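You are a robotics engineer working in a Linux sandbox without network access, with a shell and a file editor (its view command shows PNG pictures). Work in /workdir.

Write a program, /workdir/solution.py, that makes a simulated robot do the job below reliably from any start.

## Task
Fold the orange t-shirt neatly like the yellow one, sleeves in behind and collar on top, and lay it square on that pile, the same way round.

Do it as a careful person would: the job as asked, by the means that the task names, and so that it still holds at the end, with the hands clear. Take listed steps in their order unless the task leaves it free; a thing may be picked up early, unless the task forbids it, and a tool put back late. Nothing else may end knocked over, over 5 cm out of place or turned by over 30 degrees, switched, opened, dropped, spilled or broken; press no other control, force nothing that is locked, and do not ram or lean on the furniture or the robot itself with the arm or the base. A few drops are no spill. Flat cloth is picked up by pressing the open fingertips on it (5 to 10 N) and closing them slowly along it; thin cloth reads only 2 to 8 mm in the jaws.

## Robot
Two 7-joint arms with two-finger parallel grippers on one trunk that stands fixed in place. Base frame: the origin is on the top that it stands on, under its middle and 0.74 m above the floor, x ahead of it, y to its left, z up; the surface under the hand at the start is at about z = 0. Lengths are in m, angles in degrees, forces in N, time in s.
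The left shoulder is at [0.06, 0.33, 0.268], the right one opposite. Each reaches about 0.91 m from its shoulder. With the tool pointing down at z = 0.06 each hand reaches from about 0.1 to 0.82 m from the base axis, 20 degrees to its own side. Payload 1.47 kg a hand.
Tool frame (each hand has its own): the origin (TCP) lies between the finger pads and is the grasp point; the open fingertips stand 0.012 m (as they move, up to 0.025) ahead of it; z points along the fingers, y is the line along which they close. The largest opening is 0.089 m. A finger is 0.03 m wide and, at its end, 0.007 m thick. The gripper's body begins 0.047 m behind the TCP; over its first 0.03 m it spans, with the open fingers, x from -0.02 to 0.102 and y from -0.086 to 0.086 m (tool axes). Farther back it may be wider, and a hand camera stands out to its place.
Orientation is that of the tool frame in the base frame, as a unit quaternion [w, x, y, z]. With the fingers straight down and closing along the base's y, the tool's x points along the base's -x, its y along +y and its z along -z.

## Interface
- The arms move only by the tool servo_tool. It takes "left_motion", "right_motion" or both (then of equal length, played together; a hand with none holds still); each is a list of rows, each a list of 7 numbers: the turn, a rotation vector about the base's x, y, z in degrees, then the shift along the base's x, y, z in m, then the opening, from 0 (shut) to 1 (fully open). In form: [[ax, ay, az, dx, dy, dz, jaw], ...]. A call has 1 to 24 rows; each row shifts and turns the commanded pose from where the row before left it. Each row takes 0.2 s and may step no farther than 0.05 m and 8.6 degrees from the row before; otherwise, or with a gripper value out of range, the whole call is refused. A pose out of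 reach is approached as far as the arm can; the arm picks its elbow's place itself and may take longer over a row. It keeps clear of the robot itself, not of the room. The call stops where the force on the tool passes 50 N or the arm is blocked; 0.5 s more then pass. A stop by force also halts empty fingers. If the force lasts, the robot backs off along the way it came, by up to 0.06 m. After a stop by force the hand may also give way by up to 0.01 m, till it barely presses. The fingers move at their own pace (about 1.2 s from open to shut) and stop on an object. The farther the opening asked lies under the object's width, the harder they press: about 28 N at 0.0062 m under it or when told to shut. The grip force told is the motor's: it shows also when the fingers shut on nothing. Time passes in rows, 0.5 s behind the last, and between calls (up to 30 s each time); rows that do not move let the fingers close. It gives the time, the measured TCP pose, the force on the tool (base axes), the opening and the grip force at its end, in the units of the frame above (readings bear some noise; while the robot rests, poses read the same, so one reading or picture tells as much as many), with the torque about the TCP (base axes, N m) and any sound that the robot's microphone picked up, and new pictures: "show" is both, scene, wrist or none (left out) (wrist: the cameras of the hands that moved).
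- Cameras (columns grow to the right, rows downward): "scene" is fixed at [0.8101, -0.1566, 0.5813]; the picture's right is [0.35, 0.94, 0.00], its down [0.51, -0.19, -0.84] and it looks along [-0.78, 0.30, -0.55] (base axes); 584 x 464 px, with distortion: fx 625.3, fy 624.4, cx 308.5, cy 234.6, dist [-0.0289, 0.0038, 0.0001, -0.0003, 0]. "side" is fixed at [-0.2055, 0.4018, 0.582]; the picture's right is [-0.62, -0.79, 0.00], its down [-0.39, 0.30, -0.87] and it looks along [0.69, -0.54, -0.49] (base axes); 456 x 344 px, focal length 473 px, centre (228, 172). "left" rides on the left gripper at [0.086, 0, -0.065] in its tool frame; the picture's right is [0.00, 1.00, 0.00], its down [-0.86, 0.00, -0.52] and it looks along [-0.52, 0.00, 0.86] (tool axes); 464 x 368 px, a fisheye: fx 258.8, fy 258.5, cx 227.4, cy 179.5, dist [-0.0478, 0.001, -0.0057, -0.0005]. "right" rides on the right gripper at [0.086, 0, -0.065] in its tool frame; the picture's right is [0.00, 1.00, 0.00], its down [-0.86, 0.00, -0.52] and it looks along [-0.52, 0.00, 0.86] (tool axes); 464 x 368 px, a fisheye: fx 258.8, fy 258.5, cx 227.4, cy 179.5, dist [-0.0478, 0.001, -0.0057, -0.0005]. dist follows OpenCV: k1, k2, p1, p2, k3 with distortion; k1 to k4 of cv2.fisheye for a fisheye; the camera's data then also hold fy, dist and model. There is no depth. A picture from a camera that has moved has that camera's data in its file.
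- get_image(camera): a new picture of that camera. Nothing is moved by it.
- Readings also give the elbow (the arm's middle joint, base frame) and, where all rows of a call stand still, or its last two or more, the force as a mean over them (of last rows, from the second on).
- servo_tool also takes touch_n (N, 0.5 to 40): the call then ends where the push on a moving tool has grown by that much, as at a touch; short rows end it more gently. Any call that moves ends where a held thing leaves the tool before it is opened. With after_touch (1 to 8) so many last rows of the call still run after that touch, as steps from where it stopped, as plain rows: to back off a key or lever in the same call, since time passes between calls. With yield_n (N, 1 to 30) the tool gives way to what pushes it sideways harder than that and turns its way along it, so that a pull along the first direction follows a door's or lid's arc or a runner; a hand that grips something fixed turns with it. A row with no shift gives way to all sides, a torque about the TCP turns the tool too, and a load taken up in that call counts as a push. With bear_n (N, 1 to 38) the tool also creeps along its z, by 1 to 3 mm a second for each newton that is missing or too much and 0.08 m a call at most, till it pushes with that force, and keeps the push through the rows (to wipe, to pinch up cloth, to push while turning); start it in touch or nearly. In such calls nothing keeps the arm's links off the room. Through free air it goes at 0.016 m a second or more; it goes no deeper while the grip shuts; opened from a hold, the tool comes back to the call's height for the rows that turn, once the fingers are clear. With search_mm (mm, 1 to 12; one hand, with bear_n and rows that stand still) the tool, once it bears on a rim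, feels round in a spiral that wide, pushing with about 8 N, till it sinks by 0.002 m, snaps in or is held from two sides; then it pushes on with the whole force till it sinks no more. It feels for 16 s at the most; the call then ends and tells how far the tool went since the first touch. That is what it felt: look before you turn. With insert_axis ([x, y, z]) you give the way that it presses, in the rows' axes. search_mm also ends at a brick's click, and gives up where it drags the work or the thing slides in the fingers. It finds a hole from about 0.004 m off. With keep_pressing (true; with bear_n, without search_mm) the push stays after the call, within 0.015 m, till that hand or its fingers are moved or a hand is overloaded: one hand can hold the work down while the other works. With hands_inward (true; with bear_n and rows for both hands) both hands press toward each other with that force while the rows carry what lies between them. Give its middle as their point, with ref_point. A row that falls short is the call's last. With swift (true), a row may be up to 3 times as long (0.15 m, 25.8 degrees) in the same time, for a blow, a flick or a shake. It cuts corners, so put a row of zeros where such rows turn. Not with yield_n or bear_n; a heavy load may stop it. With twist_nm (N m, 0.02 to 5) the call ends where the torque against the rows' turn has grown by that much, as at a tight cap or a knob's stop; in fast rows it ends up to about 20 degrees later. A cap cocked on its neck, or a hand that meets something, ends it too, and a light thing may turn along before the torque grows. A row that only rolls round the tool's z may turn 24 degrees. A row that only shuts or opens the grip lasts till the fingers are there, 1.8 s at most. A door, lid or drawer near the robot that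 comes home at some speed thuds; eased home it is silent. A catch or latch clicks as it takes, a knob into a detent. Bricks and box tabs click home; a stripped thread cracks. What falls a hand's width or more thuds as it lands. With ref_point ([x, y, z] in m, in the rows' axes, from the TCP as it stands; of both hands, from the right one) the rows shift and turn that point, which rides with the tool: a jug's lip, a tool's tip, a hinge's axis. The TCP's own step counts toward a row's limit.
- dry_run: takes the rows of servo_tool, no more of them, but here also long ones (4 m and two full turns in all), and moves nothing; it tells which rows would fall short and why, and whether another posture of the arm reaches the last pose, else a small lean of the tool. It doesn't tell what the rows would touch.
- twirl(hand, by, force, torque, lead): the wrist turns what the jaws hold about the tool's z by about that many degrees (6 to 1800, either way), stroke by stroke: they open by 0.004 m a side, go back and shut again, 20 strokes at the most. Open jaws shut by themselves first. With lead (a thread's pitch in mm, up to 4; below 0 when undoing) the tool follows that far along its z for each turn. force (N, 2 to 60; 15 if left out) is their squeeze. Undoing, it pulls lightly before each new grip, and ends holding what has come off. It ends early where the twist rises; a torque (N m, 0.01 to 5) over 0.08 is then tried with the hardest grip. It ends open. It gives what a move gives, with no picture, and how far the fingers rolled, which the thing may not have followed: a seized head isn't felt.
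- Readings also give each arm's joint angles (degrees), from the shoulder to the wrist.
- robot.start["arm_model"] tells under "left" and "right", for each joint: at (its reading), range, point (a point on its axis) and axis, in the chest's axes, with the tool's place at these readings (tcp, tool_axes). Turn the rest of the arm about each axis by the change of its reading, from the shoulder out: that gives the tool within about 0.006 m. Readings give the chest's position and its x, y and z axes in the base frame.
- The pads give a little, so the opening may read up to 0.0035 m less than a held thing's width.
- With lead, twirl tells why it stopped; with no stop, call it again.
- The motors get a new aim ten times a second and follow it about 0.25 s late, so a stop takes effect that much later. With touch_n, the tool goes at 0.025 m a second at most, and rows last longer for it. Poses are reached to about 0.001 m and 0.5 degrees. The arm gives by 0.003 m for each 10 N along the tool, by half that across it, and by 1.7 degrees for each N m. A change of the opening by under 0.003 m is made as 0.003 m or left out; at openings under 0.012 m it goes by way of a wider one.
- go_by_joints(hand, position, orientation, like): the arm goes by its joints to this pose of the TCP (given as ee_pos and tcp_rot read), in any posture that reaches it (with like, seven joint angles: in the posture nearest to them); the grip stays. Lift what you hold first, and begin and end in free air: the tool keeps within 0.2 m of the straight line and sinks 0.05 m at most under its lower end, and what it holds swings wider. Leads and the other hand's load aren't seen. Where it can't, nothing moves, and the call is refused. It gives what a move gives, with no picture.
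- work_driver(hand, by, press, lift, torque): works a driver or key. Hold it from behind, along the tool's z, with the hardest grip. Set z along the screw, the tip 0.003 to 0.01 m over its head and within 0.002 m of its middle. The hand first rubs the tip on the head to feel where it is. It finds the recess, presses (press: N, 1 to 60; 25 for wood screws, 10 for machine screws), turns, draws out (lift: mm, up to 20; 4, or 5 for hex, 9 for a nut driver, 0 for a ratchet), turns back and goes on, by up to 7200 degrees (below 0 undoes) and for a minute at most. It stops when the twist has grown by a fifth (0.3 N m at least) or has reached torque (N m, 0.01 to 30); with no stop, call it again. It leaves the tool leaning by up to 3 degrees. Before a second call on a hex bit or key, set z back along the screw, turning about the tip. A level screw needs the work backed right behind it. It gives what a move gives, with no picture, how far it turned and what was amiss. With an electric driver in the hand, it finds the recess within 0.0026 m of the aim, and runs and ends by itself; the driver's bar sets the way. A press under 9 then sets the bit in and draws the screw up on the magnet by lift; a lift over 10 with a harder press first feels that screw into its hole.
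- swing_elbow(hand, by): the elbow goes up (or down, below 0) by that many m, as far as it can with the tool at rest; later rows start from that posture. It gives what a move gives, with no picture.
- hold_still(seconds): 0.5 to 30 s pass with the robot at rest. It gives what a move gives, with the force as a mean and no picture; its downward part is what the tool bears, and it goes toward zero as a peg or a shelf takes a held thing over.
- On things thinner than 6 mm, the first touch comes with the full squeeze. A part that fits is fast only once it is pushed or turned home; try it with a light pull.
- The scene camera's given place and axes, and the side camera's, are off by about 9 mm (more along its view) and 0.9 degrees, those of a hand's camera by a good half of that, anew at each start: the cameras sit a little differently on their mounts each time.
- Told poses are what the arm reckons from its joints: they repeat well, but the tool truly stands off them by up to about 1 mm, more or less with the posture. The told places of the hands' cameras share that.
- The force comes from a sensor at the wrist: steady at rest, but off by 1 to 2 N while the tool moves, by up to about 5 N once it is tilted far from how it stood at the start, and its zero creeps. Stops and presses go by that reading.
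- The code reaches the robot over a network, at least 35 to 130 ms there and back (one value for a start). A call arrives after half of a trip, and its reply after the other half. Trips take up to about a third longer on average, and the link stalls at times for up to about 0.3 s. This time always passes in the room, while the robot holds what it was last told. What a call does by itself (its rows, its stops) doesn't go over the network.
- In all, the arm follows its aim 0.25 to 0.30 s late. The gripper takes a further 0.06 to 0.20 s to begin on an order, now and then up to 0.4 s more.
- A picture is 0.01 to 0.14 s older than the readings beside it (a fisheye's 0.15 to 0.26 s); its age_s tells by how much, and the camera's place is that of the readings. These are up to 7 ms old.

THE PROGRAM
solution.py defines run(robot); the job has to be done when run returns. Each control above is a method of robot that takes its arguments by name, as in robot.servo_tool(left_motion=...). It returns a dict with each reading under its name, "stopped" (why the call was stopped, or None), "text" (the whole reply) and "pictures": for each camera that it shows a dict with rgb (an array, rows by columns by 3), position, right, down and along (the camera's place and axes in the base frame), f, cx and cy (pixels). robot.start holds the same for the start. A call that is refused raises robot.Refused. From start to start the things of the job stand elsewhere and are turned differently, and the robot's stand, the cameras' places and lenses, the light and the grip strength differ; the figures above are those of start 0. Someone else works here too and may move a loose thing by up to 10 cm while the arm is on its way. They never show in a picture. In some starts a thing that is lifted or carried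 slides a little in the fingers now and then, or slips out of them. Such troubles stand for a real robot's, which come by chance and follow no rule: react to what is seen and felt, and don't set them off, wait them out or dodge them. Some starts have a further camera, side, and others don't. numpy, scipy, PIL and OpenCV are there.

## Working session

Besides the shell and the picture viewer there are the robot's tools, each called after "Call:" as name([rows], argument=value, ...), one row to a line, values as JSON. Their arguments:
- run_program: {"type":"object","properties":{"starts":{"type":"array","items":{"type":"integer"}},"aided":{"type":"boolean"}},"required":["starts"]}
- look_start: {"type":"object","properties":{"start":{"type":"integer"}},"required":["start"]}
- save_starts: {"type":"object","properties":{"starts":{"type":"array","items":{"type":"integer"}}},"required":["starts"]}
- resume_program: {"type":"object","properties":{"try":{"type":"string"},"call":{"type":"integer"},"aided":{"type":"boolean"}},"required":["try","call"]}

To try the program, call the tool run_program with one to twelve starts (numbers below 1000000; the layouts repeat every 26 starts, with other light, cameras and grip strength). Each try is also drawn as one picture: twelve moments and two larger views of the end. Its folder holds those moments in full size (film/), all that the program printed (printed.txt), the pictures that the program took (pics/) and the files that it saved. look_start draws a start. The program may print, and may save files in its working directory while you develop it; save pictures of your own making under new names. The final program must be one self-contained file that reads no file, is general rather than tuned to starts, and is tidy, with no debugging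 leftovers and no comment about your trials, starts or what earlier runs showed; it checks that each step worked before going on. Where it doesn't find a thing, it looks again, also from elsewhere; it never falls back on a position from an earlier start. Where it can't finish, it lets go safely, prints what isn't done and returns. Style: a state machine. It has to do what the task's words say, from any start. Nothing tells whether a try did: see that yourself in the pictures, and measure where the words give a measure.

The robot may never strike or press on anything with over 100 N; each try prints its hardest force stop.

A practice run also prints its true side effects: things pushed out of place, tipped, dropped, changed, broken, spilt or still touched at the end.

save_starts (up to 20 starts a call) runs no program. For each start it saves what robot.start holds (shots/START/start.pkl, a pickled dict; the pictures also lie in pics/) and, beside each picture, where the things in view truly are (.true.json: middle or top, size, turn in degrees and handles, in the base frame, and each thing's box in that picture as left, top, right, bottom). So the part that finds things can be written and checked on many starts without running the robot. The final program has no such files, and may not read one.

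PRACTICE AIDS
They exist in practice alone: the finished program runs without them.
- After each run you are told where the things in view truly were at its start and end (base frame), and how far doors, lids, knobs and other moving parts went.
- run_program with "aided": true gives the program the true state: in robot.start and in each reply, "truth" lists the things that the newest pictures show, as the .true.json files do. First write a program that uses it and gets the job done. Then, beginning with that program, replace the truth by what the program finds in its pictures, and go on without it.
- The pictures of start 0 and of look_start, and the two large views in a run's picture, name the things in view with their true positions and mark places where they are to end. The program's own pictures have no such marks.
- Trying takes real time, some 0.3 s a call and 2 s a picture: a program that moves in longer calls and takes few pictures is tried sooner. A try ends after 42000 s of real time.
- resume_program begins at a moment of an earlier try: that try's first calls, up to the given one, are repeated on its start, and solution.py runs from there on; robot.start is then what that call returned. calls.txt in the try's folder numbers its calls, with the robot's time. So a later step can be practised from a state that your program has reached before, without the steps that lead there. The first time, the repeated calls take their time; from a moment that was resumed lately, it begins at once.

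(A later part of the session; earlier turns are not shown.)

```bash
cd /workdir && cp solution.py old/solution_037.py && cat tools/pics.py; ls runs/037_start283/pics | wc -l; ls runs/037_start283/pics | tail -12; python -c "
from PIL import Image
print(Image.open('runs/037_start283/film.png').size, Image.open('runs/037_start283/film/11_414s.png').size)"; cat src/3_arms.py
```

```text
import json,glob,cv2,numpy as np,os
def load(f):
    f=f.replace('.png','').replace('.json','')
    d=json.load(open(f+'.json'))
    p={k:(np.array(v) if isinstance(v,list) else v) for k,v in d.items()}
    p['rgb']=cv2.imread(f+'.png')[...,::-1].copy()
    return p
96
222_right.json
222_right.png
226_left.json
226_left.png
227_right.json
227_right.png
230_left.json
230_left.png
233_right.json
233_right.png
257_left.json
257_left.png
(1280, 1000) (640, 400)


# ------------------------------------------------------------------------------- moving the arms

TIP = 0.025  # from the tool's origin to the ends of the fingers
FULL_OPENING = 0.089
EMPTY, THICKEST = 0.0009, 0.022  # jaws that hold cloth read between these
BENT_ELBOW = 80.0  # a fourth joint that is well clear of straight
LOWEST_ELBOW = 0.43
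PARKED_JOINTS = (-32, 0, 118, 0, 94)  # the second to the sixth, with the elbow straight above the arm


class Arms:
    """Both arms. A leg is an array of poses, rows by hands by 6; a path is a list of legs."""

    def __init__(self, robot):
        self.robot, self.room = robot, Room()
        self.random = np.random.default_rng(3)
        self.read(robot.start)
        self.jaws = np.minimum(self.widths / FULL_OPENING, 1.0)

    def read(self, reply):
        poses = []
        for hand, name in enumerate(HANDS):
            place = np.array(reply[name + "_ee_pos"], float)
            turned = Rotation.from_quat(np.roll(reply[name + "_tcp_rot"], -1))
            along = turned.apply([0, 0, 1])
            tilt = unit(along[:2]) * np.degrees(np.arctan2(norm(along[:2]), -along[2]))
            yaw = bearing((attitude([0, 0, 0, 0, *tilt]).inv() * turned).apply([1, 0, 0])[0] * [1, -1, 1])
            wrist = (1 - 2 * hand) * reply[name + "_joint angles"][-1]
            yaw = wrap(yaw, bearing(place[:2] - SHOULDERS[hand, :2]) + 180 + wrist)
            poses.append([*place, yaw, *tilt])
        self.poses, self.time = np.array(poses), reply["time_s"]
        self.widths = np.array([reply[name + "_grip_width"] for name in HANDS])
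        self.pushes = np.array([reply[name + "_contact_force"][2] for name in HANDS])
        self.elbows = np.array([reply[name + "_elbow"] for name in HANDS])
        self.joints = np.array([reply[name + "_joint angles"] for name in HANDS], float)
        self.reading = reply  #DEV

    def steps(self, path, stride, turn, pace=lambda leg: 1.0):
        """The path cut into even steps, beginning where the hands are, and shortened by the pace along each leg."""
        cut = [self.poses]
        for leg in path:
            leg = np.concatenate([[cut[-1]], leg])
            change = np.diff(leg, axis=0)
            effort = np.maximum(norm(change[..., :3]) / stride, (abs(change[..., 3]) + norm(change[..., 4:])) / turn)
            done = np.r_[0, np.cumsum(effort.max(1) / pace(leg) + 1e-9)]
            marks = np.linspace(0, done[-1], int(done[-1]) + 2)[1:]
            cut.extend(np.stack([np.interp(marks, done, c) for c in leg.reshape(-1, 12).T], 1).reshape(-1, 2, 6))
        return np.array(cut)

    @staticmethod
    def motions(hands, poses, jaws):
        motions = {}
        for hand in hands:
            turned = attitude(poses[:, hand])
            motions[HANDS[hand] + "_motion"] = np.c_[(turned[1:] * turned[:-1].inv()).as_rotvec(degrees=True),
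                                                     np.diff(poses[:, hand, :3], axis=0), jaws[:, hand]].tolist()
        return motions

    def send(self, hands, poses, jaws, **options):
        """Play the rows; tell why they stopped, or None."""
        for first in range(0, len(jaws), 24):
            rows = slice(first, first + 24)
            reply = self.robot.servo_tool(**self.motions(hands, poses[first:first + 25], jaws[rows]), **options)
            self.jaws[list(hands)] = jaws[rows][-1, list(hands)]
            self.read(reply)
            log_move(self, hands, poses[first:first + 25][-1], options)  #DEV
            if reply["stopped"] or not self.at(poses[first:first + 25][-1]):
                return reply["stopped"]
        return None

    def move(self, path, jaw=None, hands=None, stride=0.045, swift=False, **options):
        """Move along the path, slowly where there is little room. The jaws open wide only after the last such place."""
        def pace(leg):
            about, apart = leeway(self.room, leg)
            gaps = np.minimum(about, apart + 0.01) if swift else about
            return np.minimum(np.interp(np.minimum(gaps[1:], gaps[:-1]), (0.02, 0.11), (0.022, 0.1)) / stride, 1)

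        poses = self.steps(path, stride, 24 if swift else 8, pace)
        if hands is None:
            hands = [hand for hand in (0, 1) if np.ptp(poses[:, hand] * [1, 1, 1, .002, .002, .002], 0).max() > 0.002]
        if not len(hands):
            return None
        jaws = np.tile(self.jaws if jaw is None else np.broadcast_to(jaw, 2), (len(poses) - 1, 1))
        cramped = np.flatnonzero(np.minimum(*leeway(self.room, poses))[:-2] < 0.05).max(initial=-1) + 1
        jaws[:cramped] = np.minimum(jaws[0], 0.55)
        return self.send(hands, poses, jaws, **options, **({"swift": True} if swift else {}))

    def follow(self, path, **options):
        """Move, and make sure that the hands got to the end."""
        stopped = self.move(path, **options)
        if stopped or not self.at(path[-1][-1]):
            raise Setback(stopped or "a hand fell short")

    def at(self, poses):
        return norm(self.poses[:, :3] - poses[:, :3]).max() < 0.02

    def grip(self, hands, openings, **options):
        return self.send(hands, np.repeat(self.poses[None], len(openings) + 1, 0),
                         np.repeat(np.array(openings, float)[:, None], 2, 1), **options)

    def rise(self, z):
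        high = self.poses.copy()
        high[:, 2] = np.maximum(high[:, 2], z)
        self.move([high[None]])

    def in_reach(self, path):
        """Ask the robot whether it could follow the path."""
        for stride in (0.12, 0.2, 0.35, 1.0):
            poses = self.steps(path, stride, stride * 250)
            if len(poses) <= 25:
                break
        poses = poses[:25]
        hands = [hand for hand in (0, 1) if np.ptp(poses[:, hand], 0).max() > 0] or [0]
        try:
            reply = self.robot.dry_run(**self.motions(hands, poses, np.full((len(poses) - 1, 2), 0.4)))
        except self.robot.Refused:
            log("dry refused", __import__("sys").exc_info()[1])  #DEV
            return True
        log("dry", reply["text"]) if "fall short" in reply["text"] else None  #DEV
        return "fall short" not in reply["text"]

    @staticmethod
    def swing(start, end, height):
        """A path that lifts the hands, swings them round their shoulders and lowers them."""
        moving = [hand for hand in (0, 1) if abs(start[hand] - end[hand]).max() > 1e-6]
        legs = [np.repeat(poses[None], count, 0) for poses, count in ((start, 5), (start, 15), (end, 5))]
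        for hand in moving:
            a, b = start[hand], end[hand]
            outs = np.array([a[:2], b[:2]]) - SHOULDERS[hand, :2]
            round_way = SHOULDERS[hand, :2] + between(*norm(outs), 15)[:, None] * heading(between(*bearing(outs), 15))
            rest = between(a[2:], b[2:], 15)
            over = stance(hand, round_way, np.maximum(rest[:, 0], height), rest[:, 1], rest[:, 2:])
            for leg, poses in zip(legs, (between(a, over[0], 5), over, between(over[-1], b, 5))):
                leg[:, hand] = poses
        return [leg for leg in legs if np.ptp(leg, 0).max() > 1e-3]

    def routes(self, end):
        """Ways for the empty hands to these poses, the least awkward first."""
        room, start = self.room, self.poses
        ways = [[start, end], [start, np.array([end[0], start[1]]), end], [start, np.array([start[0], end[1]]), end]]
        for hand in (0, 1):
            one, two = start.copy(), end.copy()
            one[hand] = two[hand] = parking(room, hand)[0]
            ways += [[start, one, two, end], [start, one, end]]
        found = {}
        for way, height in itertools.product(ways, (0.16, 0.36)):
            path = [leg for a, b in zip(way, way[1:]) for leg in self.swing(a, b, height)] or [end[None]]
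            poses = np.concatenate(path)
            cost = strain(room, poses)
            freed = np.argmax(cost < BLOCKED)
            if freed <= 8 and cost[:freed + 1].max() < cost[0] + 5 and cost[freed:].max() < BLOCKED:
                grazing = np.maximum(0.05 - leeway(room, poses)[1], 0).sum()
                found[round(cost[freed:].max() + cost[freed:].mean() + 20 * grazing + 0.15 * len(path), 3)] = path
        return [found[cost] for cost in sorted(found)]

    def part(self):
        """Draw each hand some way up and toward its own side, by whichever way is free."""
        for hand in np.argsort(self.poses[:, 1] * (1, -1)):
            ends = np.repeat(self.poses[None], 300, 0)
            ends[:, hand] += self.random.normal((0, 0, 0.06, 0, 0, 0), (0.07, 0.07, 0.07, 25, 14, 14), (len(ends), 6))
            ends[:, hand, 2] = np.maximum(ends[:, hand, 2], max(min(self.poses[hand, 2], 0.25), 0.12))
            burdens = burden(self.room, between(self.poses[None], ends, 7))
            costs = burdens[-1] + burdens.mean(0) + 100 * norm(ends[:, hand, :3] - parking(self.room, hand)[0, :3])
            costs[burdens.max(0) >= np.maximum(burdens[0] + 2, BLOCKED)] = np.inf
            ends = ends[np.argsort(costs)[:min(np.isfinite(costs).sum(), 6)]]
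            if not any(self.in_reach([end[None]]) and not self.move([end[None]], stride=0.025) for end in ends):
                self.bend(hand)

    def bend(self, hand):
        """Draw an arm back by its joints if it is stretched so straight that the servo would bend it the wrong way."""
        lack = BENT_ELBOW - self.joints[hand, 3]
        if lack > 35:
            x, y, z, yaw, *tilt = self.poses[hand]
            xy = (x, y) + 0.06 * unit(SHOULDERS[hand, :2] - (x, y))
            self.set_joints(hand, stance(hand, xy, z + 0.05, yaw, np.array(tilt))[0],
                            self.joints[hand] + lack * np.array([0, -0.55, 0, 1, 0, -0.45, 0]))

    def lift_elbows(self):
        """Swing up an elbow that has sunk behind its shoulder, where the room is not mapped."""
        for hand in (0, 1):
            x, _, z = self.elbows[hand]
            if x < 0 and z < LOWEST_ELBOW:
                with contextlib.suppress(self.robot.Refused):
                    self.read(self.robot.swing_elbow(hand=HANDS[hand], by=LOWEST_ELBOW + 0.05 - z))
                log_move(self, [hand], self.poses, ["elbow"])  #DEV

    def travel(self, end, jaw=None):
        """Bring the empty hands to these poses."""
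        if strain(self.room, end[None])[0] >= BLOCKED:
            raise Setback("no room for the hands there")
        for _ in range(5):
            path = next(filter(self.in_reach, self.routes(end)[:4]), None)
            if path is not None:
                self.move([part for leg in path for part in (leg, leg[-1:])], jaw, (0, 1), stride=0.1, swift=True)
                if self.at(end):
                    return
            log("part")  #DEV
            self.part()
        raise Setback("no free way for the hands")

    def get_ready(self, poses, most_turn, most_stray):
        """If a wrist has far to turn for these poses or an elbow has strayed, park the arms and set their joints."""
        turns = np.clip(wrist_turns(poses), 20, 340)
        elbows = [arm_balls(hand, self.poses[[hand]])[0][0, -2] for hand in (0, 1)]

        def amiss():
            return (abs(turns - wrist_turns(self.poses)) > most_turn) | (abs(self.joints[:, 2]) > 100)

        if not (amiss() | (norm(self.elbows - elbows) > most_stray)).any():
            return
        parked = np.array([parking(self.room, hand)[0] for hand in (0, 1)])
        bearings = bearing(parked[:, :2] - SHOULDERS[:, :2])
        parked[:, 3] = bearings + np.clip(wrist_turns(self.poses), 40, 320)
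        self.travel(parked)
        parked[:, 3] = bearings + turns
        for hand, side in enumerate((1, -1)):
            if amiss()[hand] or norm(self.elbows[hand] - arm_balls(hand, parked[[hand]])[0][0, -2]) > most_stray:
                self.set_joints(hand, parked[hand], [-side * bearings[hand], *PARKED_JOINTS, side * (turns[hand] - 180)])

    def set_joints(self, hand, pose, like):
        """Bring one arm by its joints to a pose, in a posture like these joint angles, if it can get there."""
        with contextlib.suppress(self.robot.Refused):
            self.read(self.robot.go_by_joints(hand=HANDS[hand], position=pose[:3].tolist(), like=np.array(like).tolist(),
                                              orientation=np.roll(attitude(pose).as_quat()[0], 1).tolist()))
            log_move(self, [hand], np.array([pose, pose]), ["joints"])  #DEV


def wrist_turns(poses):
    return poses[:, 3] - bearing(poses[:, :2] - SHOULDERS[:, :2])


def parking(room, hand):
    """Poses that keep a hand out of the way, the easiest first."""
    side = 1 - 2 * hand
    angles = side * np.array([35.0, 55.0, 15.0, 75.0])
    poses = stance(hand, SHOULDERS[hand, :2] + 0.3 * heading(angles), 0.4, angles + 180)
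    cost = arm_strain(room, hand, poses)[0] + 0.01 * np.arange(len(poses))
    return poses[np.argsort(cost)]
```

View /workdir/runs/037_start292/film.png

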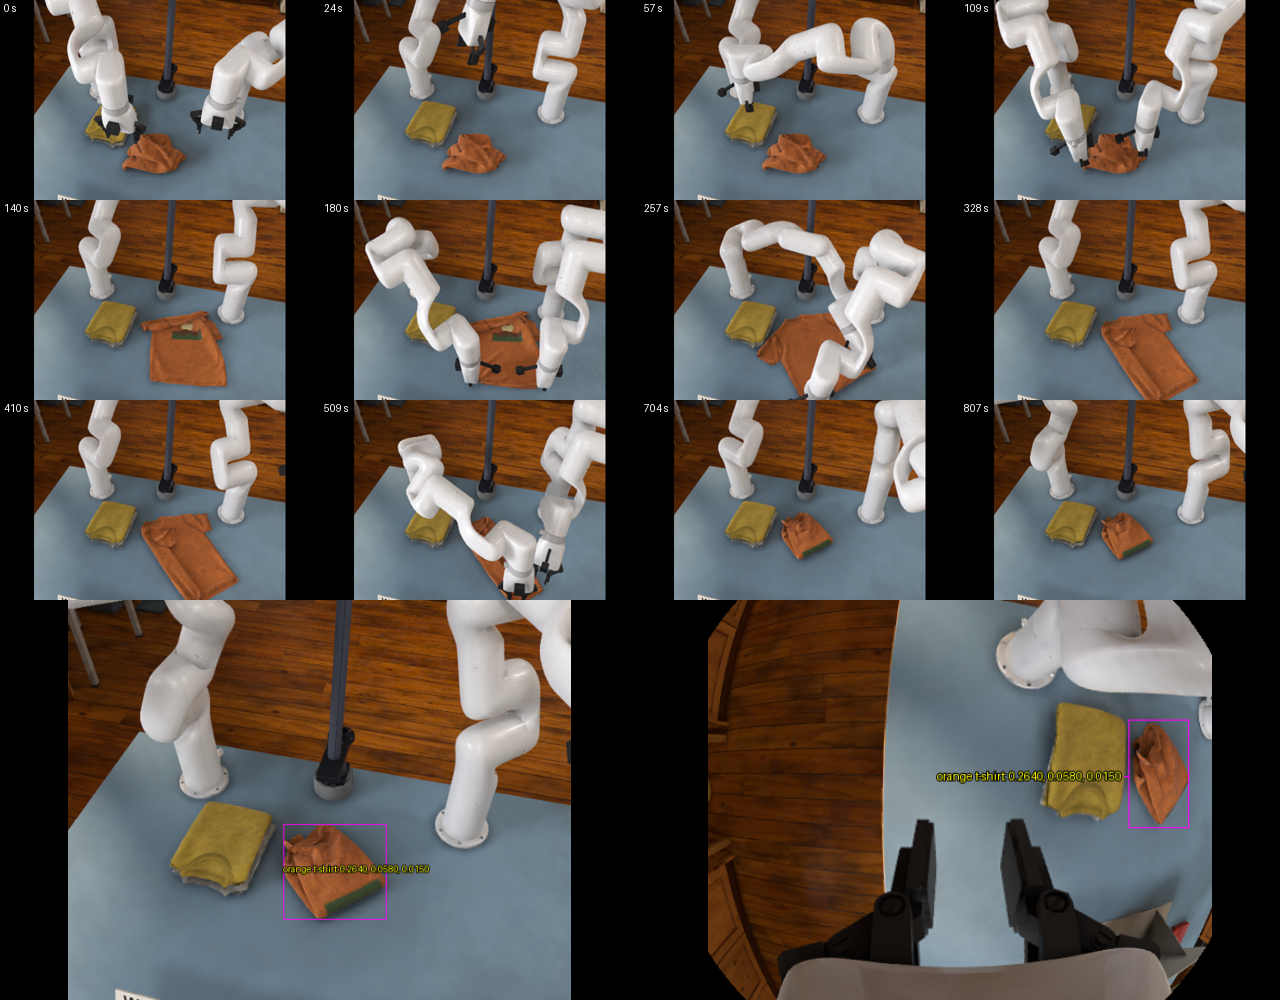

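```bash
cd /workdir && cat > tools/ends.py <<'EOF'
import sys,glob
from PIL import Image,ImageDraw
tag=sys.argv[1]
ds=sorted(glob.glob(f'runs/{tag}_start*'))
W,H=504,400
cols=4
out=Image.new('RGB',(W*cols,H*((len(ds)+cols-1)//cols)))
for i,d in enumerate(ds):
    im=Image.open(d+'/film.png').crop((68,600,572,1000))
    ImageDraw.Draw(im).text((4,4),d,fill='white')
    out.paste(im,(W*(i%cols),H*(i//cols)))
out.save('view/a.png')
EOF
python tools/ends.py 037; cat src/9_job.py; cat src/7_eyes.py
```

```text
# --------------------------------------------------------------------------------------- the job

TIME_LIMIT = 4000.0
TIME_TO_REDO = 900.0
MOST_SETBACKS = 12  # in a row
MOST_TOWS = 4  # in the course of one folding
MOST_SHIFTS = 2  # between two hangs
NOTHING_TO_MEASURE = (ValueError, IndexError, cv2.error)  # raised where an outline in a picture comes out empty
NOT_BEGUN = "the shirt is not folded and not on the pile"
SLIMNESS = 0.025  # by so much the shirt is folded narrower than the pile, since it spreads as it is moved
HEM_SLACK, SLEEVE_SLACK = -0.009, 0.009  # how far short of its mirror image a corner or a sleeve is put down


class Job:
    """A state machine: each state checks what the last one left, does one step and names the state to follow."""

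    def __init__(self, robot):
        self.arms = Arms(robot)
        self.eyes = Eyes(self.arms)
        self.hands = Hands(self.arms, self.eyes)
        self.pile = self.pile_top = self.planner = self.shape = self.fit = None
        self.piece = None  # the frame of the partly folded shirt
        self.tows, self.after_tow = [], None  # the ways to pull it to a better place, and the state to go on with there
        self.stuck = False  # whether the arms could not go on with it where it lies
        self.history = []  # the grips of the hangs since the shirt was last in disorder
        self.gripped = None  # the frame at which the last hang ended
        self.laid = None  # the direction in which it should have left the shirt
        self.folded = []  # its sides that are folded in
        self.towings = self.shiftings = self.setbacks = self.snags = 0
        self.undone = NOT_BEGUN
        self.random = np.random.default_rng(1)

    def prepare(self):
        """Find the shirt and the pile, and trim the cameras."""
        self.arms.rise(0.38)
        self.eyes.survey()
        room = self.eyes.room
        self.eyes.calibrate((room.middle(room.shirt) + room.middle(room.pile)) / 2)
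        return self.gauge

    def gauge(self):
        """Feel how high the pile is."""
        self.eyes.survey()
        room = self.eyes.room
        places = room.grid.xy[room.grid.grown(room.pile, -0.05)]
        if not len(places):
            raise Setback("the pile is not to be seen")
        self.pile_top = self.hands.feel(places[::len(places) // 6 + 1])
        log("felt", self.pile_top)  #DEV
        if self.pile_top < 0.008:
            raise Setback("the pile was not where it had been seen")
        return self.inspect

    def take_stock(self):
        """Map the room anew, and measure the pile unless the shirt covers it where it stood."""
        self.eyes.survey(self.pile)
        if not self.eyes.room.pile_covered:
            self.pile = self.eyes.pile(self.pile_top)
        self.eyes.room.add_pile(self.pile)
        if not (self.planner and self.planner.holds_for(self.eyes.room, self.pile)):
            self.planner = Planner(self.eyes.room, self.pile)

    def inspect(self):
        """Tell whether the shirt lies flat and face down, at a place where it can be folded."""
        self.take_stock()
        room = self.eyes.room
        before, middle = self.shape, room.middle(room.shirt)
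        self.shape = self.eyes.shirt(middle, 0.005 + room.height(middle))
        if self.snags and before and norm(self.shape.middle - before.middle) > 0.03:
            self.history, self.laid = [], None
        self.fit = fit = self.shape.fit(self.laid)
        keep("look", shape_image(self.shape, fit))  #DEV
        stash("look", self.shape, fit=(fit.frame, fit.scale), room={k: v.astype(np.float16) if getattr(v, "dtype", 0) == np.float32 else v for k, v in vars(self.eyes.room).items() if k != "solid" and (k != "space" or not before)}, pile=(self.pile.frame, self.pile.width, self.pile.length))  #DEV
        log("fit", fit.frame, fit.scale, fit.score, fit.cover, np.array(fit.sleeves) * 1e4, "print", self.shape.shows_print, np.array([v for k, v in sorted(fit.parts.items())]).round(1), "foldcost", self.planner.fold_cost(fit.frame)[0])  #DEV
        if self.lies_flat() and not self.shape.shows_print and self.planner.accepts(fit.frame):
            self.folded, self.history, self.laid, self.towings, self.stuck = [], [], None, 0, False
            return self.fold_side
        if self.arms.time > TIME_LIMIT:
            return None
        if self.snags > 1 and len(self.shifts()):
            return self.shift
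        return self.spread if self.snags < 2 + (fit.score > 0.6) else self.fetch

    def lies_flat(self):
        return self.fit.is_flat(self.history.count("hem"))

    def in_a_row(self, grip):
        return len(list(itertools.takewhile(grip.__eq__, self.history[::-1])))

    def grips(self):
        """Pairs of places to hang the shirt by: the kind of grip, the places, and a doubt."""
        shape, fit = self.shape, self.fit
        in_vain = 0 if self.lies_flat() else self.in_a_row("hem")
        circling = self.in_a_row("edge") > 2
        patient = len(self.shifts()) and in_vain < 3 and not circling  # the hem may yet be brought within reach
        if fit.suggests_hem():
            grip, doubt = ("hem", 12 * in_vain) if fit.shows_hem() else ("edge", 28 + 70 * circling)
            for inward in itertools.product((0, 1), repeat=2):
                corners = on_table(fit.frame, (HANGS["hem"][0][0] * fit.scale[0] - DEEPER * np.array(inward)) * (1, -1), -0.01)
                yield grip, [shape.inside(corner, EDGE_INSET) for corner in corners], doubt + DEEP_COST * sum(inward)
        if fit.shows_shoulders():
            corners = on_table(fit.frame, np.array([1, -1]) * 0.13, 0.362 * fit.scale[1])
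            yield "shoulders", [shape.inside(corner, 0.012) for corner in corners], 16
        if self.history and not (patient and fit.shows_hem()):
            edges = [(a, b, doubt + 60 * max(0.35 + in_frame(self.gripped, (a + b) / 2)[1], 0)) for a, b, doubt in shape.edges()
                     if not patient or norm((a + b) / 2 - fit.frame[:2]) < 0.08]
            for a, b, doubt in sorted(edges, key=lambda edge: edge[2])[:4 + 2 * self.snags]:
                ends = a + 0.017 * unit(b - a), b + 0.017 * unit(a - b)
                yield ("edge", [shape.inside(end, EDGE_INSET + 0.002) for end in ends],
                       doubt + 5 + 30 * (fit.score > 0.7) + 70 * circling)
        if not patient:
            tips = [shape.inside(corner, 0.015) for corner in shape.corners()]
            pairs = sorted(itertools.combinations(tips, 2), key=lambda pair: -norm(pair[0] - pair[1]))
            for rank, (a, b) in enumerate(pairs[:4 + 3 * self.snags]):
                yield "tips", [a, b], 50 + 5 * rank + 30 * (fit.score > 0.7)

    def hang_plans(self):
        """Ways to hang and lay the shirt, the most promising first."""
        room, planner, face = self.eyes.room, self.planner, self.shape.face
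        options = []
        for (grip, places, doubt), (side, turns) in itertools.product(self.grips(), HOLDS):
            pick = pair_at(*places[::side], PINCH_Z + room.height(places))
            strained = least_cost(room, [[pair_stance(pick, turns, 1.0)]], (1.0,), HANG_CARE)[0]
            if pick[4] < 0.06 or strained >= BLOCKED:
                continue
            doubt += strained + 400 * room.height(places) + 15 * room.on_brink(places) + self.random.uniform(0, 8 * self.snags)
            sides, choices = (((side * face, -side * face), planner.choices(side * face, turns)) if GRIPS[grip] == "hem"
                              else ((1, -1), planner.blind_choices(turns)))
            for laid_side, costs in zip(sides, choices):
                options += [(doubt + costs[place], grip, pick, laid_side, turns, planner.frames[place])
                            for place in planner.best_places(costs)]
        for cost, grip, pick, side, turns, frame in sorted(options, key=lambda option: option[0]):
            course = planner.course(frame, GRIPS[grip], side)
            over = np.r_[(2 * pick[:2] + course[0, :2]) / 3, course[0, 2], (2 * pick[3] + course[0, 3]) / 3, pick[4]]
            yield *self.hands.hanging(cost, pick, over, course, turns), grip, frame

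    def spread(self):
        """Hang the shirt from both hands and lay it out again."""
        course, grip, frame = self.hands.hang(self.hang_plans())
        self.planner.tried(frame)
        self.gripped = np.r_[course[-1, :2], bearing((course[-1] - course[0])[:2])]
        self.laid = None if grip == "edge" else self.gripped[2] + 180 * (grip == "hem")
        self.history.append(grip)
        self.setbacks = self.snags = self.shiftings = 0
        return self.inspect

    def shifts(self):
        """The ways to draw the shirt along the table that may still help to get at its hem."""
        return (self.planner.shifts(self.fit.frame, self.shape.face)
                if self.fit.suggests_hem() and self.shiftings < MOST_SHIFTS else ())

    def shift(self):
        """Where the hem shows but both hands cannot take it, draw the shirt a little way with one, keeping it spread."""
        shape, room, way, options = self.shape, self.eyes.room, self.shifts()[0], []
        self.shiftings += 1
        aside = in_frame([*shape.middle, bearing(way)], shape.rim)[0]
        for offset in (0, 0.04, -0.04, 0.08, -0.08):
            start = shape.inside(shape.tip(way, shape.rim[abs(aside - offset) < 0.01]), 0.015)
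            end = start + way + 0.015 * unit(way)
            move = np.r_[start, PINCH_Z + room.height(start)], np.r_[end, LAY_Z + room.height(end)], 0.02
            options.append((100 * abs(offset) + 15 * room.on_brink([start, end]), move))
        self.hands.drag(options)
        self.shape, self.snags = None, 0
        return self.inspect

    def fetch(self):
        """Where both hands cannot get at the shirt, pull it to the roomiest place with one."""
        shape, room, frames = self.shape, self.eyes.room, self.planner.frames
        if not len(frames):
            raise Setback("there is no room to spread the shirt")
        middles = on_table(frames, 0, 0.21)
        goal = middles[np.argmin(self.planner.cramped(frames) + 20 * norm(middles - (0.38, 0)))]
        tips = [shape.inside(corner, 0.015) for corner in shape.corners()]
        start = max(tips, key=lambda tip: min(room.grid.read(room.floor, tip), 0.1) + self.random.uniform(0, 0.03))
        self.snags, self.history, self.laid = 0, [], None
        self.hands.drag([(0, (np.r_[start, PINCH_Z + room.height(start)], np.r_[goal + 0.1 * unit(goal - start), 0.06], 0.3))])
        return self.inspect

    def side_shows(self, side):
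        """Look at the spread shirt again, and tell whether the sleeve on this side still lies out."""
        self.shape = self.eyes.shirt(on_table(self.fit.frame, 0, 0.21))
        self.fit = fit = self.shape.refined(self.fit.frame, self.fit.scale, self.folded)
        log("side", fit.frame, fit.scale, fit.score, np.array(fit.sleeves) * 1e4, "extents", [[round(1000 * self.shape.reach(fit.frame, s, u - 0.01, u + 0.01)) for u in (0.02, 0.08, 0.14, 0.2, 0.26, 0.32, 0.36)] for s in (1, -1)], in_frame(fit.frame, self.shape.rim)[1].min(), in_frame(fit.frame, self.shape.rim)[1].max())  #DEV
        self.piece = fit.frame
        keep("flap", shape_image(self.shape, fit))  #DEV
        stash("flap", self.shape, fit=(fit.frame, fit.scale))  #DEV
        return fit.score > 0.5 and self.shape.reach(fit.frame, side, 0.25, 0.33) > BODY_HALF - 0.01

    def inward(self, side, place, slack):
        """The move that takes the cloth at a place over the line along which this side is to be folded."""
        # What lies higher seems to lie farther out.
        start = self.shape.inside(place, EDGE_INSET + 0.001 + 0.3 * self.eyes.room.height(place))
        across, along = in_frame(self.fit.frame, start)
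        if -side in self.folded:
            first = np.median([self.shape.reach(self.fit.frame, -side, u, u + 0.02) for u in np.arange(0.04, 0.34, 0.03)])
            slack += np.clip(self.pile.width - SLIMNESS - 2 * first, -0.016, 0.016)
        end = on_table(self.fit.frame, side * (self.pile.width + slack) - across, along)
        log("flap", side, across, along, "to", in_frame(self.fit.frame, end)[0])  #DEV
        return np.r_[start, PINCH_Z + self.eyes.room.height(start)], np.r_[end, LAY_Z + 0.002], 0.38 * norm(end - start)

    def sleeve_moves(self, side):
        """Moves that fold the sleeve in, each with a doubt: a grip had best be at its end and off the pile's brink."""
        frame, rim, room = self.fit.frame, self.shape.rim, self.eyes.room
        along = in_frame(frame, rim)[1]
        cuff = self.shape.tip(heading(frame[2] + side * 80), rim[(along > 0.25) & (along < 0.33)])
        moves = []
        for back, aside, doubt in ((0, 0, 0), (0, 0.025, 5), (0, -0.025, 5), (DEEPER, 0, DEEP_COST)):
            move = self.inward(side, on_table([*cuff, frame[2]], -side * back, aside), SLEEVE_SLACK)
            moves.append((doubt + 15 * room.on_brink(move[0][:2]) + 5 * self.setbacks * self.random.uniform(), move))
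        return moves

    def fold_side(self):
        """Take a corner of the hem and the sleeve above it, and fold that side over onto the back."""
        side = -self.folded[0] if self.folded else 1
        if not self.side_shows(side):
            return self.inspect
        frame = self.fit.frame
        reaches = [self.shape.reach(frame, side, 0.01 + deeper, 0.05 + deeper) for deeper in (0, DEEPER)]
        if reaches[0] < BODY_HALF - 0.025:
            return self.inspect
        corner, above = (self.inward(side, on_table(frame, side * reach, 0.019 + deeper), HEM_SLACK)
                         for reach, deeper in zip(reaches, (0, DEEPER)))
        try:
            self.hands.fold([(doubt, [corner, sleeve]) for doubt, sleeve in self.sleeve_moves(side)], FLAP_CARE)
        except OutOfReach:
            self.hands.drag([(0, corner), (DEEP_COST, above)], folding=True)
            self.folded.append(side)
            return self.fold_sleeve
        self.folded.append(side)
        return self.halve if len(self.folded) == 2 else self.fold_side

    def fold_sleeve(self):
        """Where there is no room for both hands, one folds the sleeve in after the corner."""
        side = self.folded[-1]
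        if not self.side_shows(side):
            return self.inspect
        self.hands.drag(self.sleeve_moves(side), folding=True)
        return self.halve if len(self.folded) == 2 else self.fold_side

    def halve(self):
        """Fold the hem up to the shoulders."""
        shape = self.eyes.shirt(on_table(self.piece, 0, 0.21), 0.01)
        box = Box(shape, self.piece[2])
        length = box.length + box.proud[0]
        log("strip", box.frame, box.width, box.length, box.fill, box.proud, "extents", [[round(1000 * shape.reach(box.frame, s, u - 0.01, u + 0.01)) for u in (0.02, 0.08, 0.14, 0.2, 0.26, 0.32, 0.36)] for s in (1, -1)])  #DEV
        keep("strip", shape_image(shape, box=box))  #DEV
        stash("strip", shape, frame=box.frame)  #DEV
        if not self.promising(box, BODY_LENGTH):
            return self.inspect
        if self.worth_towing(box.frame, BODY_LENGTH, self.planner.strip_cost):
            self.after_tow = self.halve
            return self.tow
        crease = length - self.pile.length - 0.008
        across = np.array([side * max(shape.reach(box.frame, side, 0.01, 0.04) - 0.016, 0.062) for side in (1, -1)])
        options = []
        for (inset, doubt), (height, flatness) in itertools.product(((0.008, 0), (0.008 + DEEPER, DEEP_COST)),
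                                                                    ((0.135, 0), (0.09, 10))):
            starts = on_table(box.frame, across, [max(shape.begins(box.frame, place), 0) + inset for place in across])
            ends = starts + (min(2 * crease - inset, length - 0.03) - inset) * heading(box.frame[2])
            options.append((doubt + flatness, [(np.r_[start, PINCH_Z + 0.002], np.r_[end, 0.05], height - inset / 2)
                                               for start, end in zip(starts, ends)]))
        self.hands.fold(options, PACKET_CARE / 2)
        self.piece, self.stuck, self.setbacks = np.r_[on_table(box.frame, 0, crease), box.frame[2]], False, 0
        return self.stack

    def worth_towing(self, frame, length, cost_of):
        """Whether a partly folded shirt had better be pulled elsewhere; if so, note the best ways."""
        here = BLOCKED if self.stuck else min(cost_of(frame[None])[0], BLOCKED)
        if here < 2 * TOW_COST or self.towings >= MOST_TOWS:
            return False
        costs, courses = self.planner.tow_costs(frame[None], length, hedged(cost_of))[:, 0], list(tow_courses(length))
        self.tows = [(costs[k], towing(placed(frame[None], courses[k])[0])) for k in np.argsort(costs)[:6] if costs[k] < here]
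        log("tows", here, np.sort(costs)[:6].round())  #DEV
        return bool(self.tows)

    def tow(self):
        """Pull the partly folded shirt by its near end to where both hands can go on with it."""
        self.towings += 1
        self.piece, self.stuck = self.hands.tow(self.tows), False
        return self.after_tow

    def promising(self, box, length):
        """Whether a partly folded shirt, meant to be this long, can still turn out neat."""
        return (-0.045 < box.width - self.pile.width < 0.03 and abs(box.length - length) < 0.045
                and box.proud[1:].max() < 0.03 and box.fill > 0.9)

    def packet(self):
        """Look at the room and at the halved shirt again, and give the rectangle that it fills."""
        self.take_stock()
        shape = self.eyes.shirt(on_table(self.piece, 0, 0.11), 0.012)
        box = Box(shape, self.piece[2], 25)
        log("packet", box.frame, box.width, box.length, box.fill, box.proud)  #DEV
        keep("packet", shape_image(shape, box=box))  #DEV
        stash("packet", shape, frame=self.piece)  #DEV
        return box

    def stack(self):
        """Take the folded shirt by its folded edge and turn it over: onto the pile, or else onto the table near it."""
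        box, planner = self.packet(), self.planner
        if self.pile.outside(box.middle) < 0:
            return self.check
        if not self.promising(box, self.pile.length):
            return self.inspect
        if self.worth_towing(box.frame, PACKET_LENGTH, planner.packet_cost):
            self.after_tow = self.stack
            return self.tow
        if planner.pick_cost(box.frame[None], planner.direct)[0] < BLOCKED and not self.stuck:
            try:
                self.turn_over(box, planner.direct, self.pile.frame, self.pile.top)
                return self.check
            except OutOfReach:
                if self.towings < 2:
                    raise
        for costs, berth in sorted(planner.berths, key=lambda option: planner.pick_cost(box.frame[None], option[0])[0])[:5]:
            try:
                self.turn_over(box, costs, berth, 0.0)
                return self.haul
            except OutOfReach:
                continue
        raise OutOfReach("the arms cannot bring the folded shirt to the pile")

    def turn_over(self, box, costs, frame, top):
        """Carry the halved shirt into a frame at this height, by the best of the close holds, which have these costs."""
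        half, plans = max(box.width / 2 - 0.016, 0.062), []
        for cost, (side, turns) in zip(costs, CLOSE_HOLDS):
            course = landing(frame, top, -side, half)
            pick, over = (pair_on(box.frame, side * half, *place)
                          for place in ((PACKET_INSET, PINCH_Z + 0.006), (0.09, course[0, 2])))
            plans.append(self.hands.hanging(min(cost, BLOCKED) / 2, pick, over, course, turns))
        self.hands.carry(plans)
        self.piece, self.setbacks = frame, 0

    def haul(self):
        """Pull the shirt, which now lies the right way up, from the table onto the pile."""
        box = self.packet()
        if self.pile.outside(box.middle) < 0:
            return self.check
        (cost,), (course,) = self.planner.hauls(box.frame[None])
        if not self.promising(box, self.pile.length) or cost >= BLOCKED:
            return self.inspect
        self.hands.tow([(0, self.pile.hauling(course))])
        return self.check

    def flaws(self):
        """What may be wrong with the shirt on the pile, each as a share of what passes as neat."""
        pile = self.pile
        shape = self.eyes.shirt(pile.middle, pile.top + 0.01)
        box = Box(shape, pile.frame[2])
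        across, along = in_frame(pile.frame, shape.rim)
        beyond = np.array([along.max() - pile.length, across.max() - pile.width / 2,
                           -along.min(), -across.min() - pile.width / 2])
        motif = np.array(in_frame(box.frame, shape.print_cells if shape.shows_print else shape.cells))
        astray = pile.outside(shape.yellow_cells)
        log("result", np.array(in_frame(self.pile.frame, box.frame[:2])), wrap(box.frame[2] - self.pile.frame[2]), box.width, box.length, box.fill, box.proud, "beyond", beyond, "motif", (motif[0].min() + motif[0].max()) / 2, motif[1].mean(), "astray", astray[astray < 0.12].max(initial=0))  #DEV
        keep("result", shape_image(shape, box=self.pile))  #DEV
        stash("result", shape, pile=dict(frame=pile.frame, width=pile.width, length=pile.length))  #DEV
        return {"it stands out over the pile": beyond.max() / 0.014,
                "it lies short of the pile's edge": -(beyond - np.maximum(box.proud - pile.box.proud, 0)).min() / 0.022,
                "its size is not the pile's": abs(beyond[:2] + beyond[2:]).max() / 0.021,
                "a part of it sticks out": (box.proud - (0.004, 0, 0, 0)).max() / 0.014,
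                "it is not square": max(abs(wrap(box.frame[2] - pile.frame[2])) / 6, (1 - box.fill) / 0.05),
                "its front is not on top": 2.0 * (not shape.shows_print),
                "its collar is not in the middle": max(motif[1].mean() / 0.08, abs(motif[0].min() + motif[0].max()) / 0.04),
                "the pile has been moved from under it": astray[astray < 0.12].max(initial=0) / 0.025}

    def check(self):
        """Measure the shirt against the pile under it. If it is not neat, begin again while that is likely to do better."""
        flaws = self.flaws()
        self.undone = "; ".join(flaw for flaw, share in flaws.items() if share > 1)
        log("verdict", self.undone or "NEAT", np.array(list(flaws.values())).round(2))  #DEV
        spare = TIME_LIMIT - self.arms.time
        if spare < TIME_TO_REDO or max(flaws.values()) <= np.interp(spare / TIME_TO_REDO, (1, 2.5), (1.3, 1)):
            return None
        print("Beginning again, as " + self.undone)
        self.undone = NOT_BEGUN
        return self.inspect

    def let_go(self):
        """Lower what the hands hold, open them and lift them clear."""
        arms = self.arms
        shut = [hand for hand in (0, 1) if arms.jaws[hand] < 0.05]
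        if shut:
            low = arms.poses.copy()
            low[shut, 2] = np.minimum(low[shut, 2], 0.1)
            leg = between(arms.poses, low, 12)
            arms.move([leg[:max(np.cumprod(strain(self.eyes.room, leg) < 2 * BLOCKED).sum(), 1)]], touch_n=8)
            arms.grip(shut, (0.4, 0.4))
        arms.rise(0.14)

    def after_setback(self, state, setback):
        """The state to go on with. A step that looks before it acts is tried again, unless that seems to be in vain."""
        if not isinstance(setback, OutOfReach):
            print(f"Setback in {state.__name__}: {str(setback).split(';')[0]}")
        self.let_go()
        self.setbacks += 1
        if self.setbacks > MOST_SETBACKS:
            self.undone += f" ({setback})"
            return None
        if state in (self.prepare, self.gauge, self.inspect):
            return state
        if state == self.spread and isinstance(setback, OutOfReach) and len(self.shifts()):
            return self.shift
        if state in (self.spread, self.shift, self.fetch):
            self.snags += 1
            return self.inspect
        if state == self.tow:
            return self.after_tow
        if isinstance(setback, OutOfReach) and state in (self.halve, self.stack) and not self.stuck:
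            self.stuck = True
        elif isinstance(setback, OutOfReach) or self.setbacks > 3:
            self.planner.shun(self.fit.frame)
            return self.inspect
        return state

    def run(self):
        state = self.prepare
        while state:
            log("STATE", state.__name__, self.arms.time)  #DEV
            try:
                state = state()
            except (Setback, self.arms.robot.Refused, *NOTHING_TO_MEASURE) as setback:
                log("SETBACK", setback, "" if isinstance(setback, Setback) else __import__("traceback").format_exc())  #DEV
                state = self.after_setback(state, setback)
        print("Not done: " + self.undone if self.undone else "The shirt lies folded on the pile.")


def run(robot):
    Job(robot).run()


# ------------------------------------------------------------------------------ going to look

STATIONS = ((0.36, 0.16), (0.42, 0.45))  # of the left camera; the right one stands opposite
FAR_STATIONS = ((0.62, 0.2), (0.2, 0.7))


class Eyes:
    """The hands' cameras, and the map of the room that they give."""

    def __init__(self, arms):
        self.arms, self.room = arms, arms.room
        self.trims = np.zeros((2, 2))

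    def view(self, hand):
        reply = self.arms.robot.get_image(camera=HANDS[hand])
        return View(reply["pictures"][HANDS[hand]], self.trims[hand])

    def go_to(self, poses):
        self.arms.get_ready(poses, 100, 0.25)
        self.arms.travel(poses, jaw=1.0)

    def survey(self, known_pile=None):
        """Map the room, from farther out too if the shirt or the pile does not show."""
        views = []
        for stations in (STATIONS, FAR_STATIONS):
            for x, y in stations:
                poses = np.array([eye_pose(hand, np.array([x, side * y])) for hand, side in enumerate((1, -1))])
                self.go_to(poses)
                views += [self.view(hand) for hand in (0, 1)]
            self.room = self.arms.room = Room(views, known_pile, self.room)
            keep("room", room_image(self.room)) if x > 0.4 else 0  #DEV
            if self.room.shirt.any() and self.room.pile.any():
                return
        raise Setback("the shirt or the pile is not to be seen")

    def look(self, hand, xy, turn=180.0):
        options = np.array([[eye_pose(hand, xy, turn), aside][::1 - 2 * hand] for aside in parking(self.room, 1 - hand)])
        self.go_to(options[np.argmin(strain(self.room, options).round())])
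        return self.view(hand)

    def looks(self, xy):
        """Views of a place from above, the best first."""
        hands = np.argsort(abs(norm(xy - SHOULDERS[:, :2]) - 0.48))
        for turn, hand in itertools.product((180.0, 110.0, 250.0), hands):
            try:
                yield self.look(int(hand), xy, turn)
            except Setback:
                continue

    def calibrate(self, xy):
        """Trim each camera by turning it over an easy spot from which it sees this place."""
        grid = Grid(xy - 0.45, xy + 0.45, 0.004)
        known = self.room.grid.read(self.room.allowed.astype(float), grid.xy) > 0.99
        turns = (90.0, 180.0, 270.0)
        for hand in (0, 1):
            def awkwardness(spot):
                poses = np.array([eye_pose(hand, spot, turn) for turn in turns])
                return arm_strain(self.room, hand, poses)[0].max() + 20 * norm(spot - xy)

            spot = min(SHOULDERS[hand, :2] + 0.46 * heading(np.arange(-60, 61, 6)), key=awkwardness)
            self.trims[hand] = camera_trim([self.look(hand, spot, turn) for turn in turns], grid, known)
        log("trims", self.trims.ravel())  #DEV

    def outline(self, xy, z, mask_of, least_area):
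        """The outline of a thing round xy at this height, from as many views as it takes to see it whole."""
        grid = Grid(xy - 0.42, xy + 0.42, 0.002)
        allowed = self.room.grid.read(self.room.allowed.astype(float), grid.xy) > 0.5
        colours = None
        for view in self.looks(xy):
            first = view if colours is None else first  #DEV
            seen = view.from_above(grid, z)
            colours = colours.completed(seen) if colours else seen
            mask = mask_of(grid, colours, allowed)
            if mask.sum() * grid.cell ** 2 > least_area and colours.seen[grid.grown(mask, 0.008)].all():
                shape = Outline(grid, mask, colours)
                shape.view, shape.z = first, z  #DEV
                return shape
        raise Setback("a shirt does not show whole")

    def shirt(self, xy, z=0.005):
        shape = self.outline(xy, z, shirt_mask, 0.008)
        return shape if norm(shape.middle - xy) < 0.07 else self.outline(shape.middle, z, shirt_mask, 0.008)

    def pile(self, top):
        """The pile. Its collar is at the end where the neck makes a notch in the yellow shirt's outline."""
        shape = self.outline(self.room.middle(self.room.pile), top - 0.011, yellow_mask, 0.02)
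        longest = np.linalg.svd(shape.cells - shape.middle, full_matrices=False)[2][0]
        box = Box(shape, bearing(longest), 25)
        along = in_frame(box.frame, shape.notches())[1]
        ends = [(along < 0.03).sum(), (along > box.length - 0.03).sum()]
        if ends[0] > ends[1]:
            box = Box(shape, box.frame[2] + 180, 2)
        keep("pile", shape_image(shape, box=box))  #DEV
        log("pile", box.middle, wrap(box.frame[2]), box.width, box.length, "z", top, "ends", np.array(ends), "fill", box.fill, box.proud)  #DEV
        return Pile(box, top)
```

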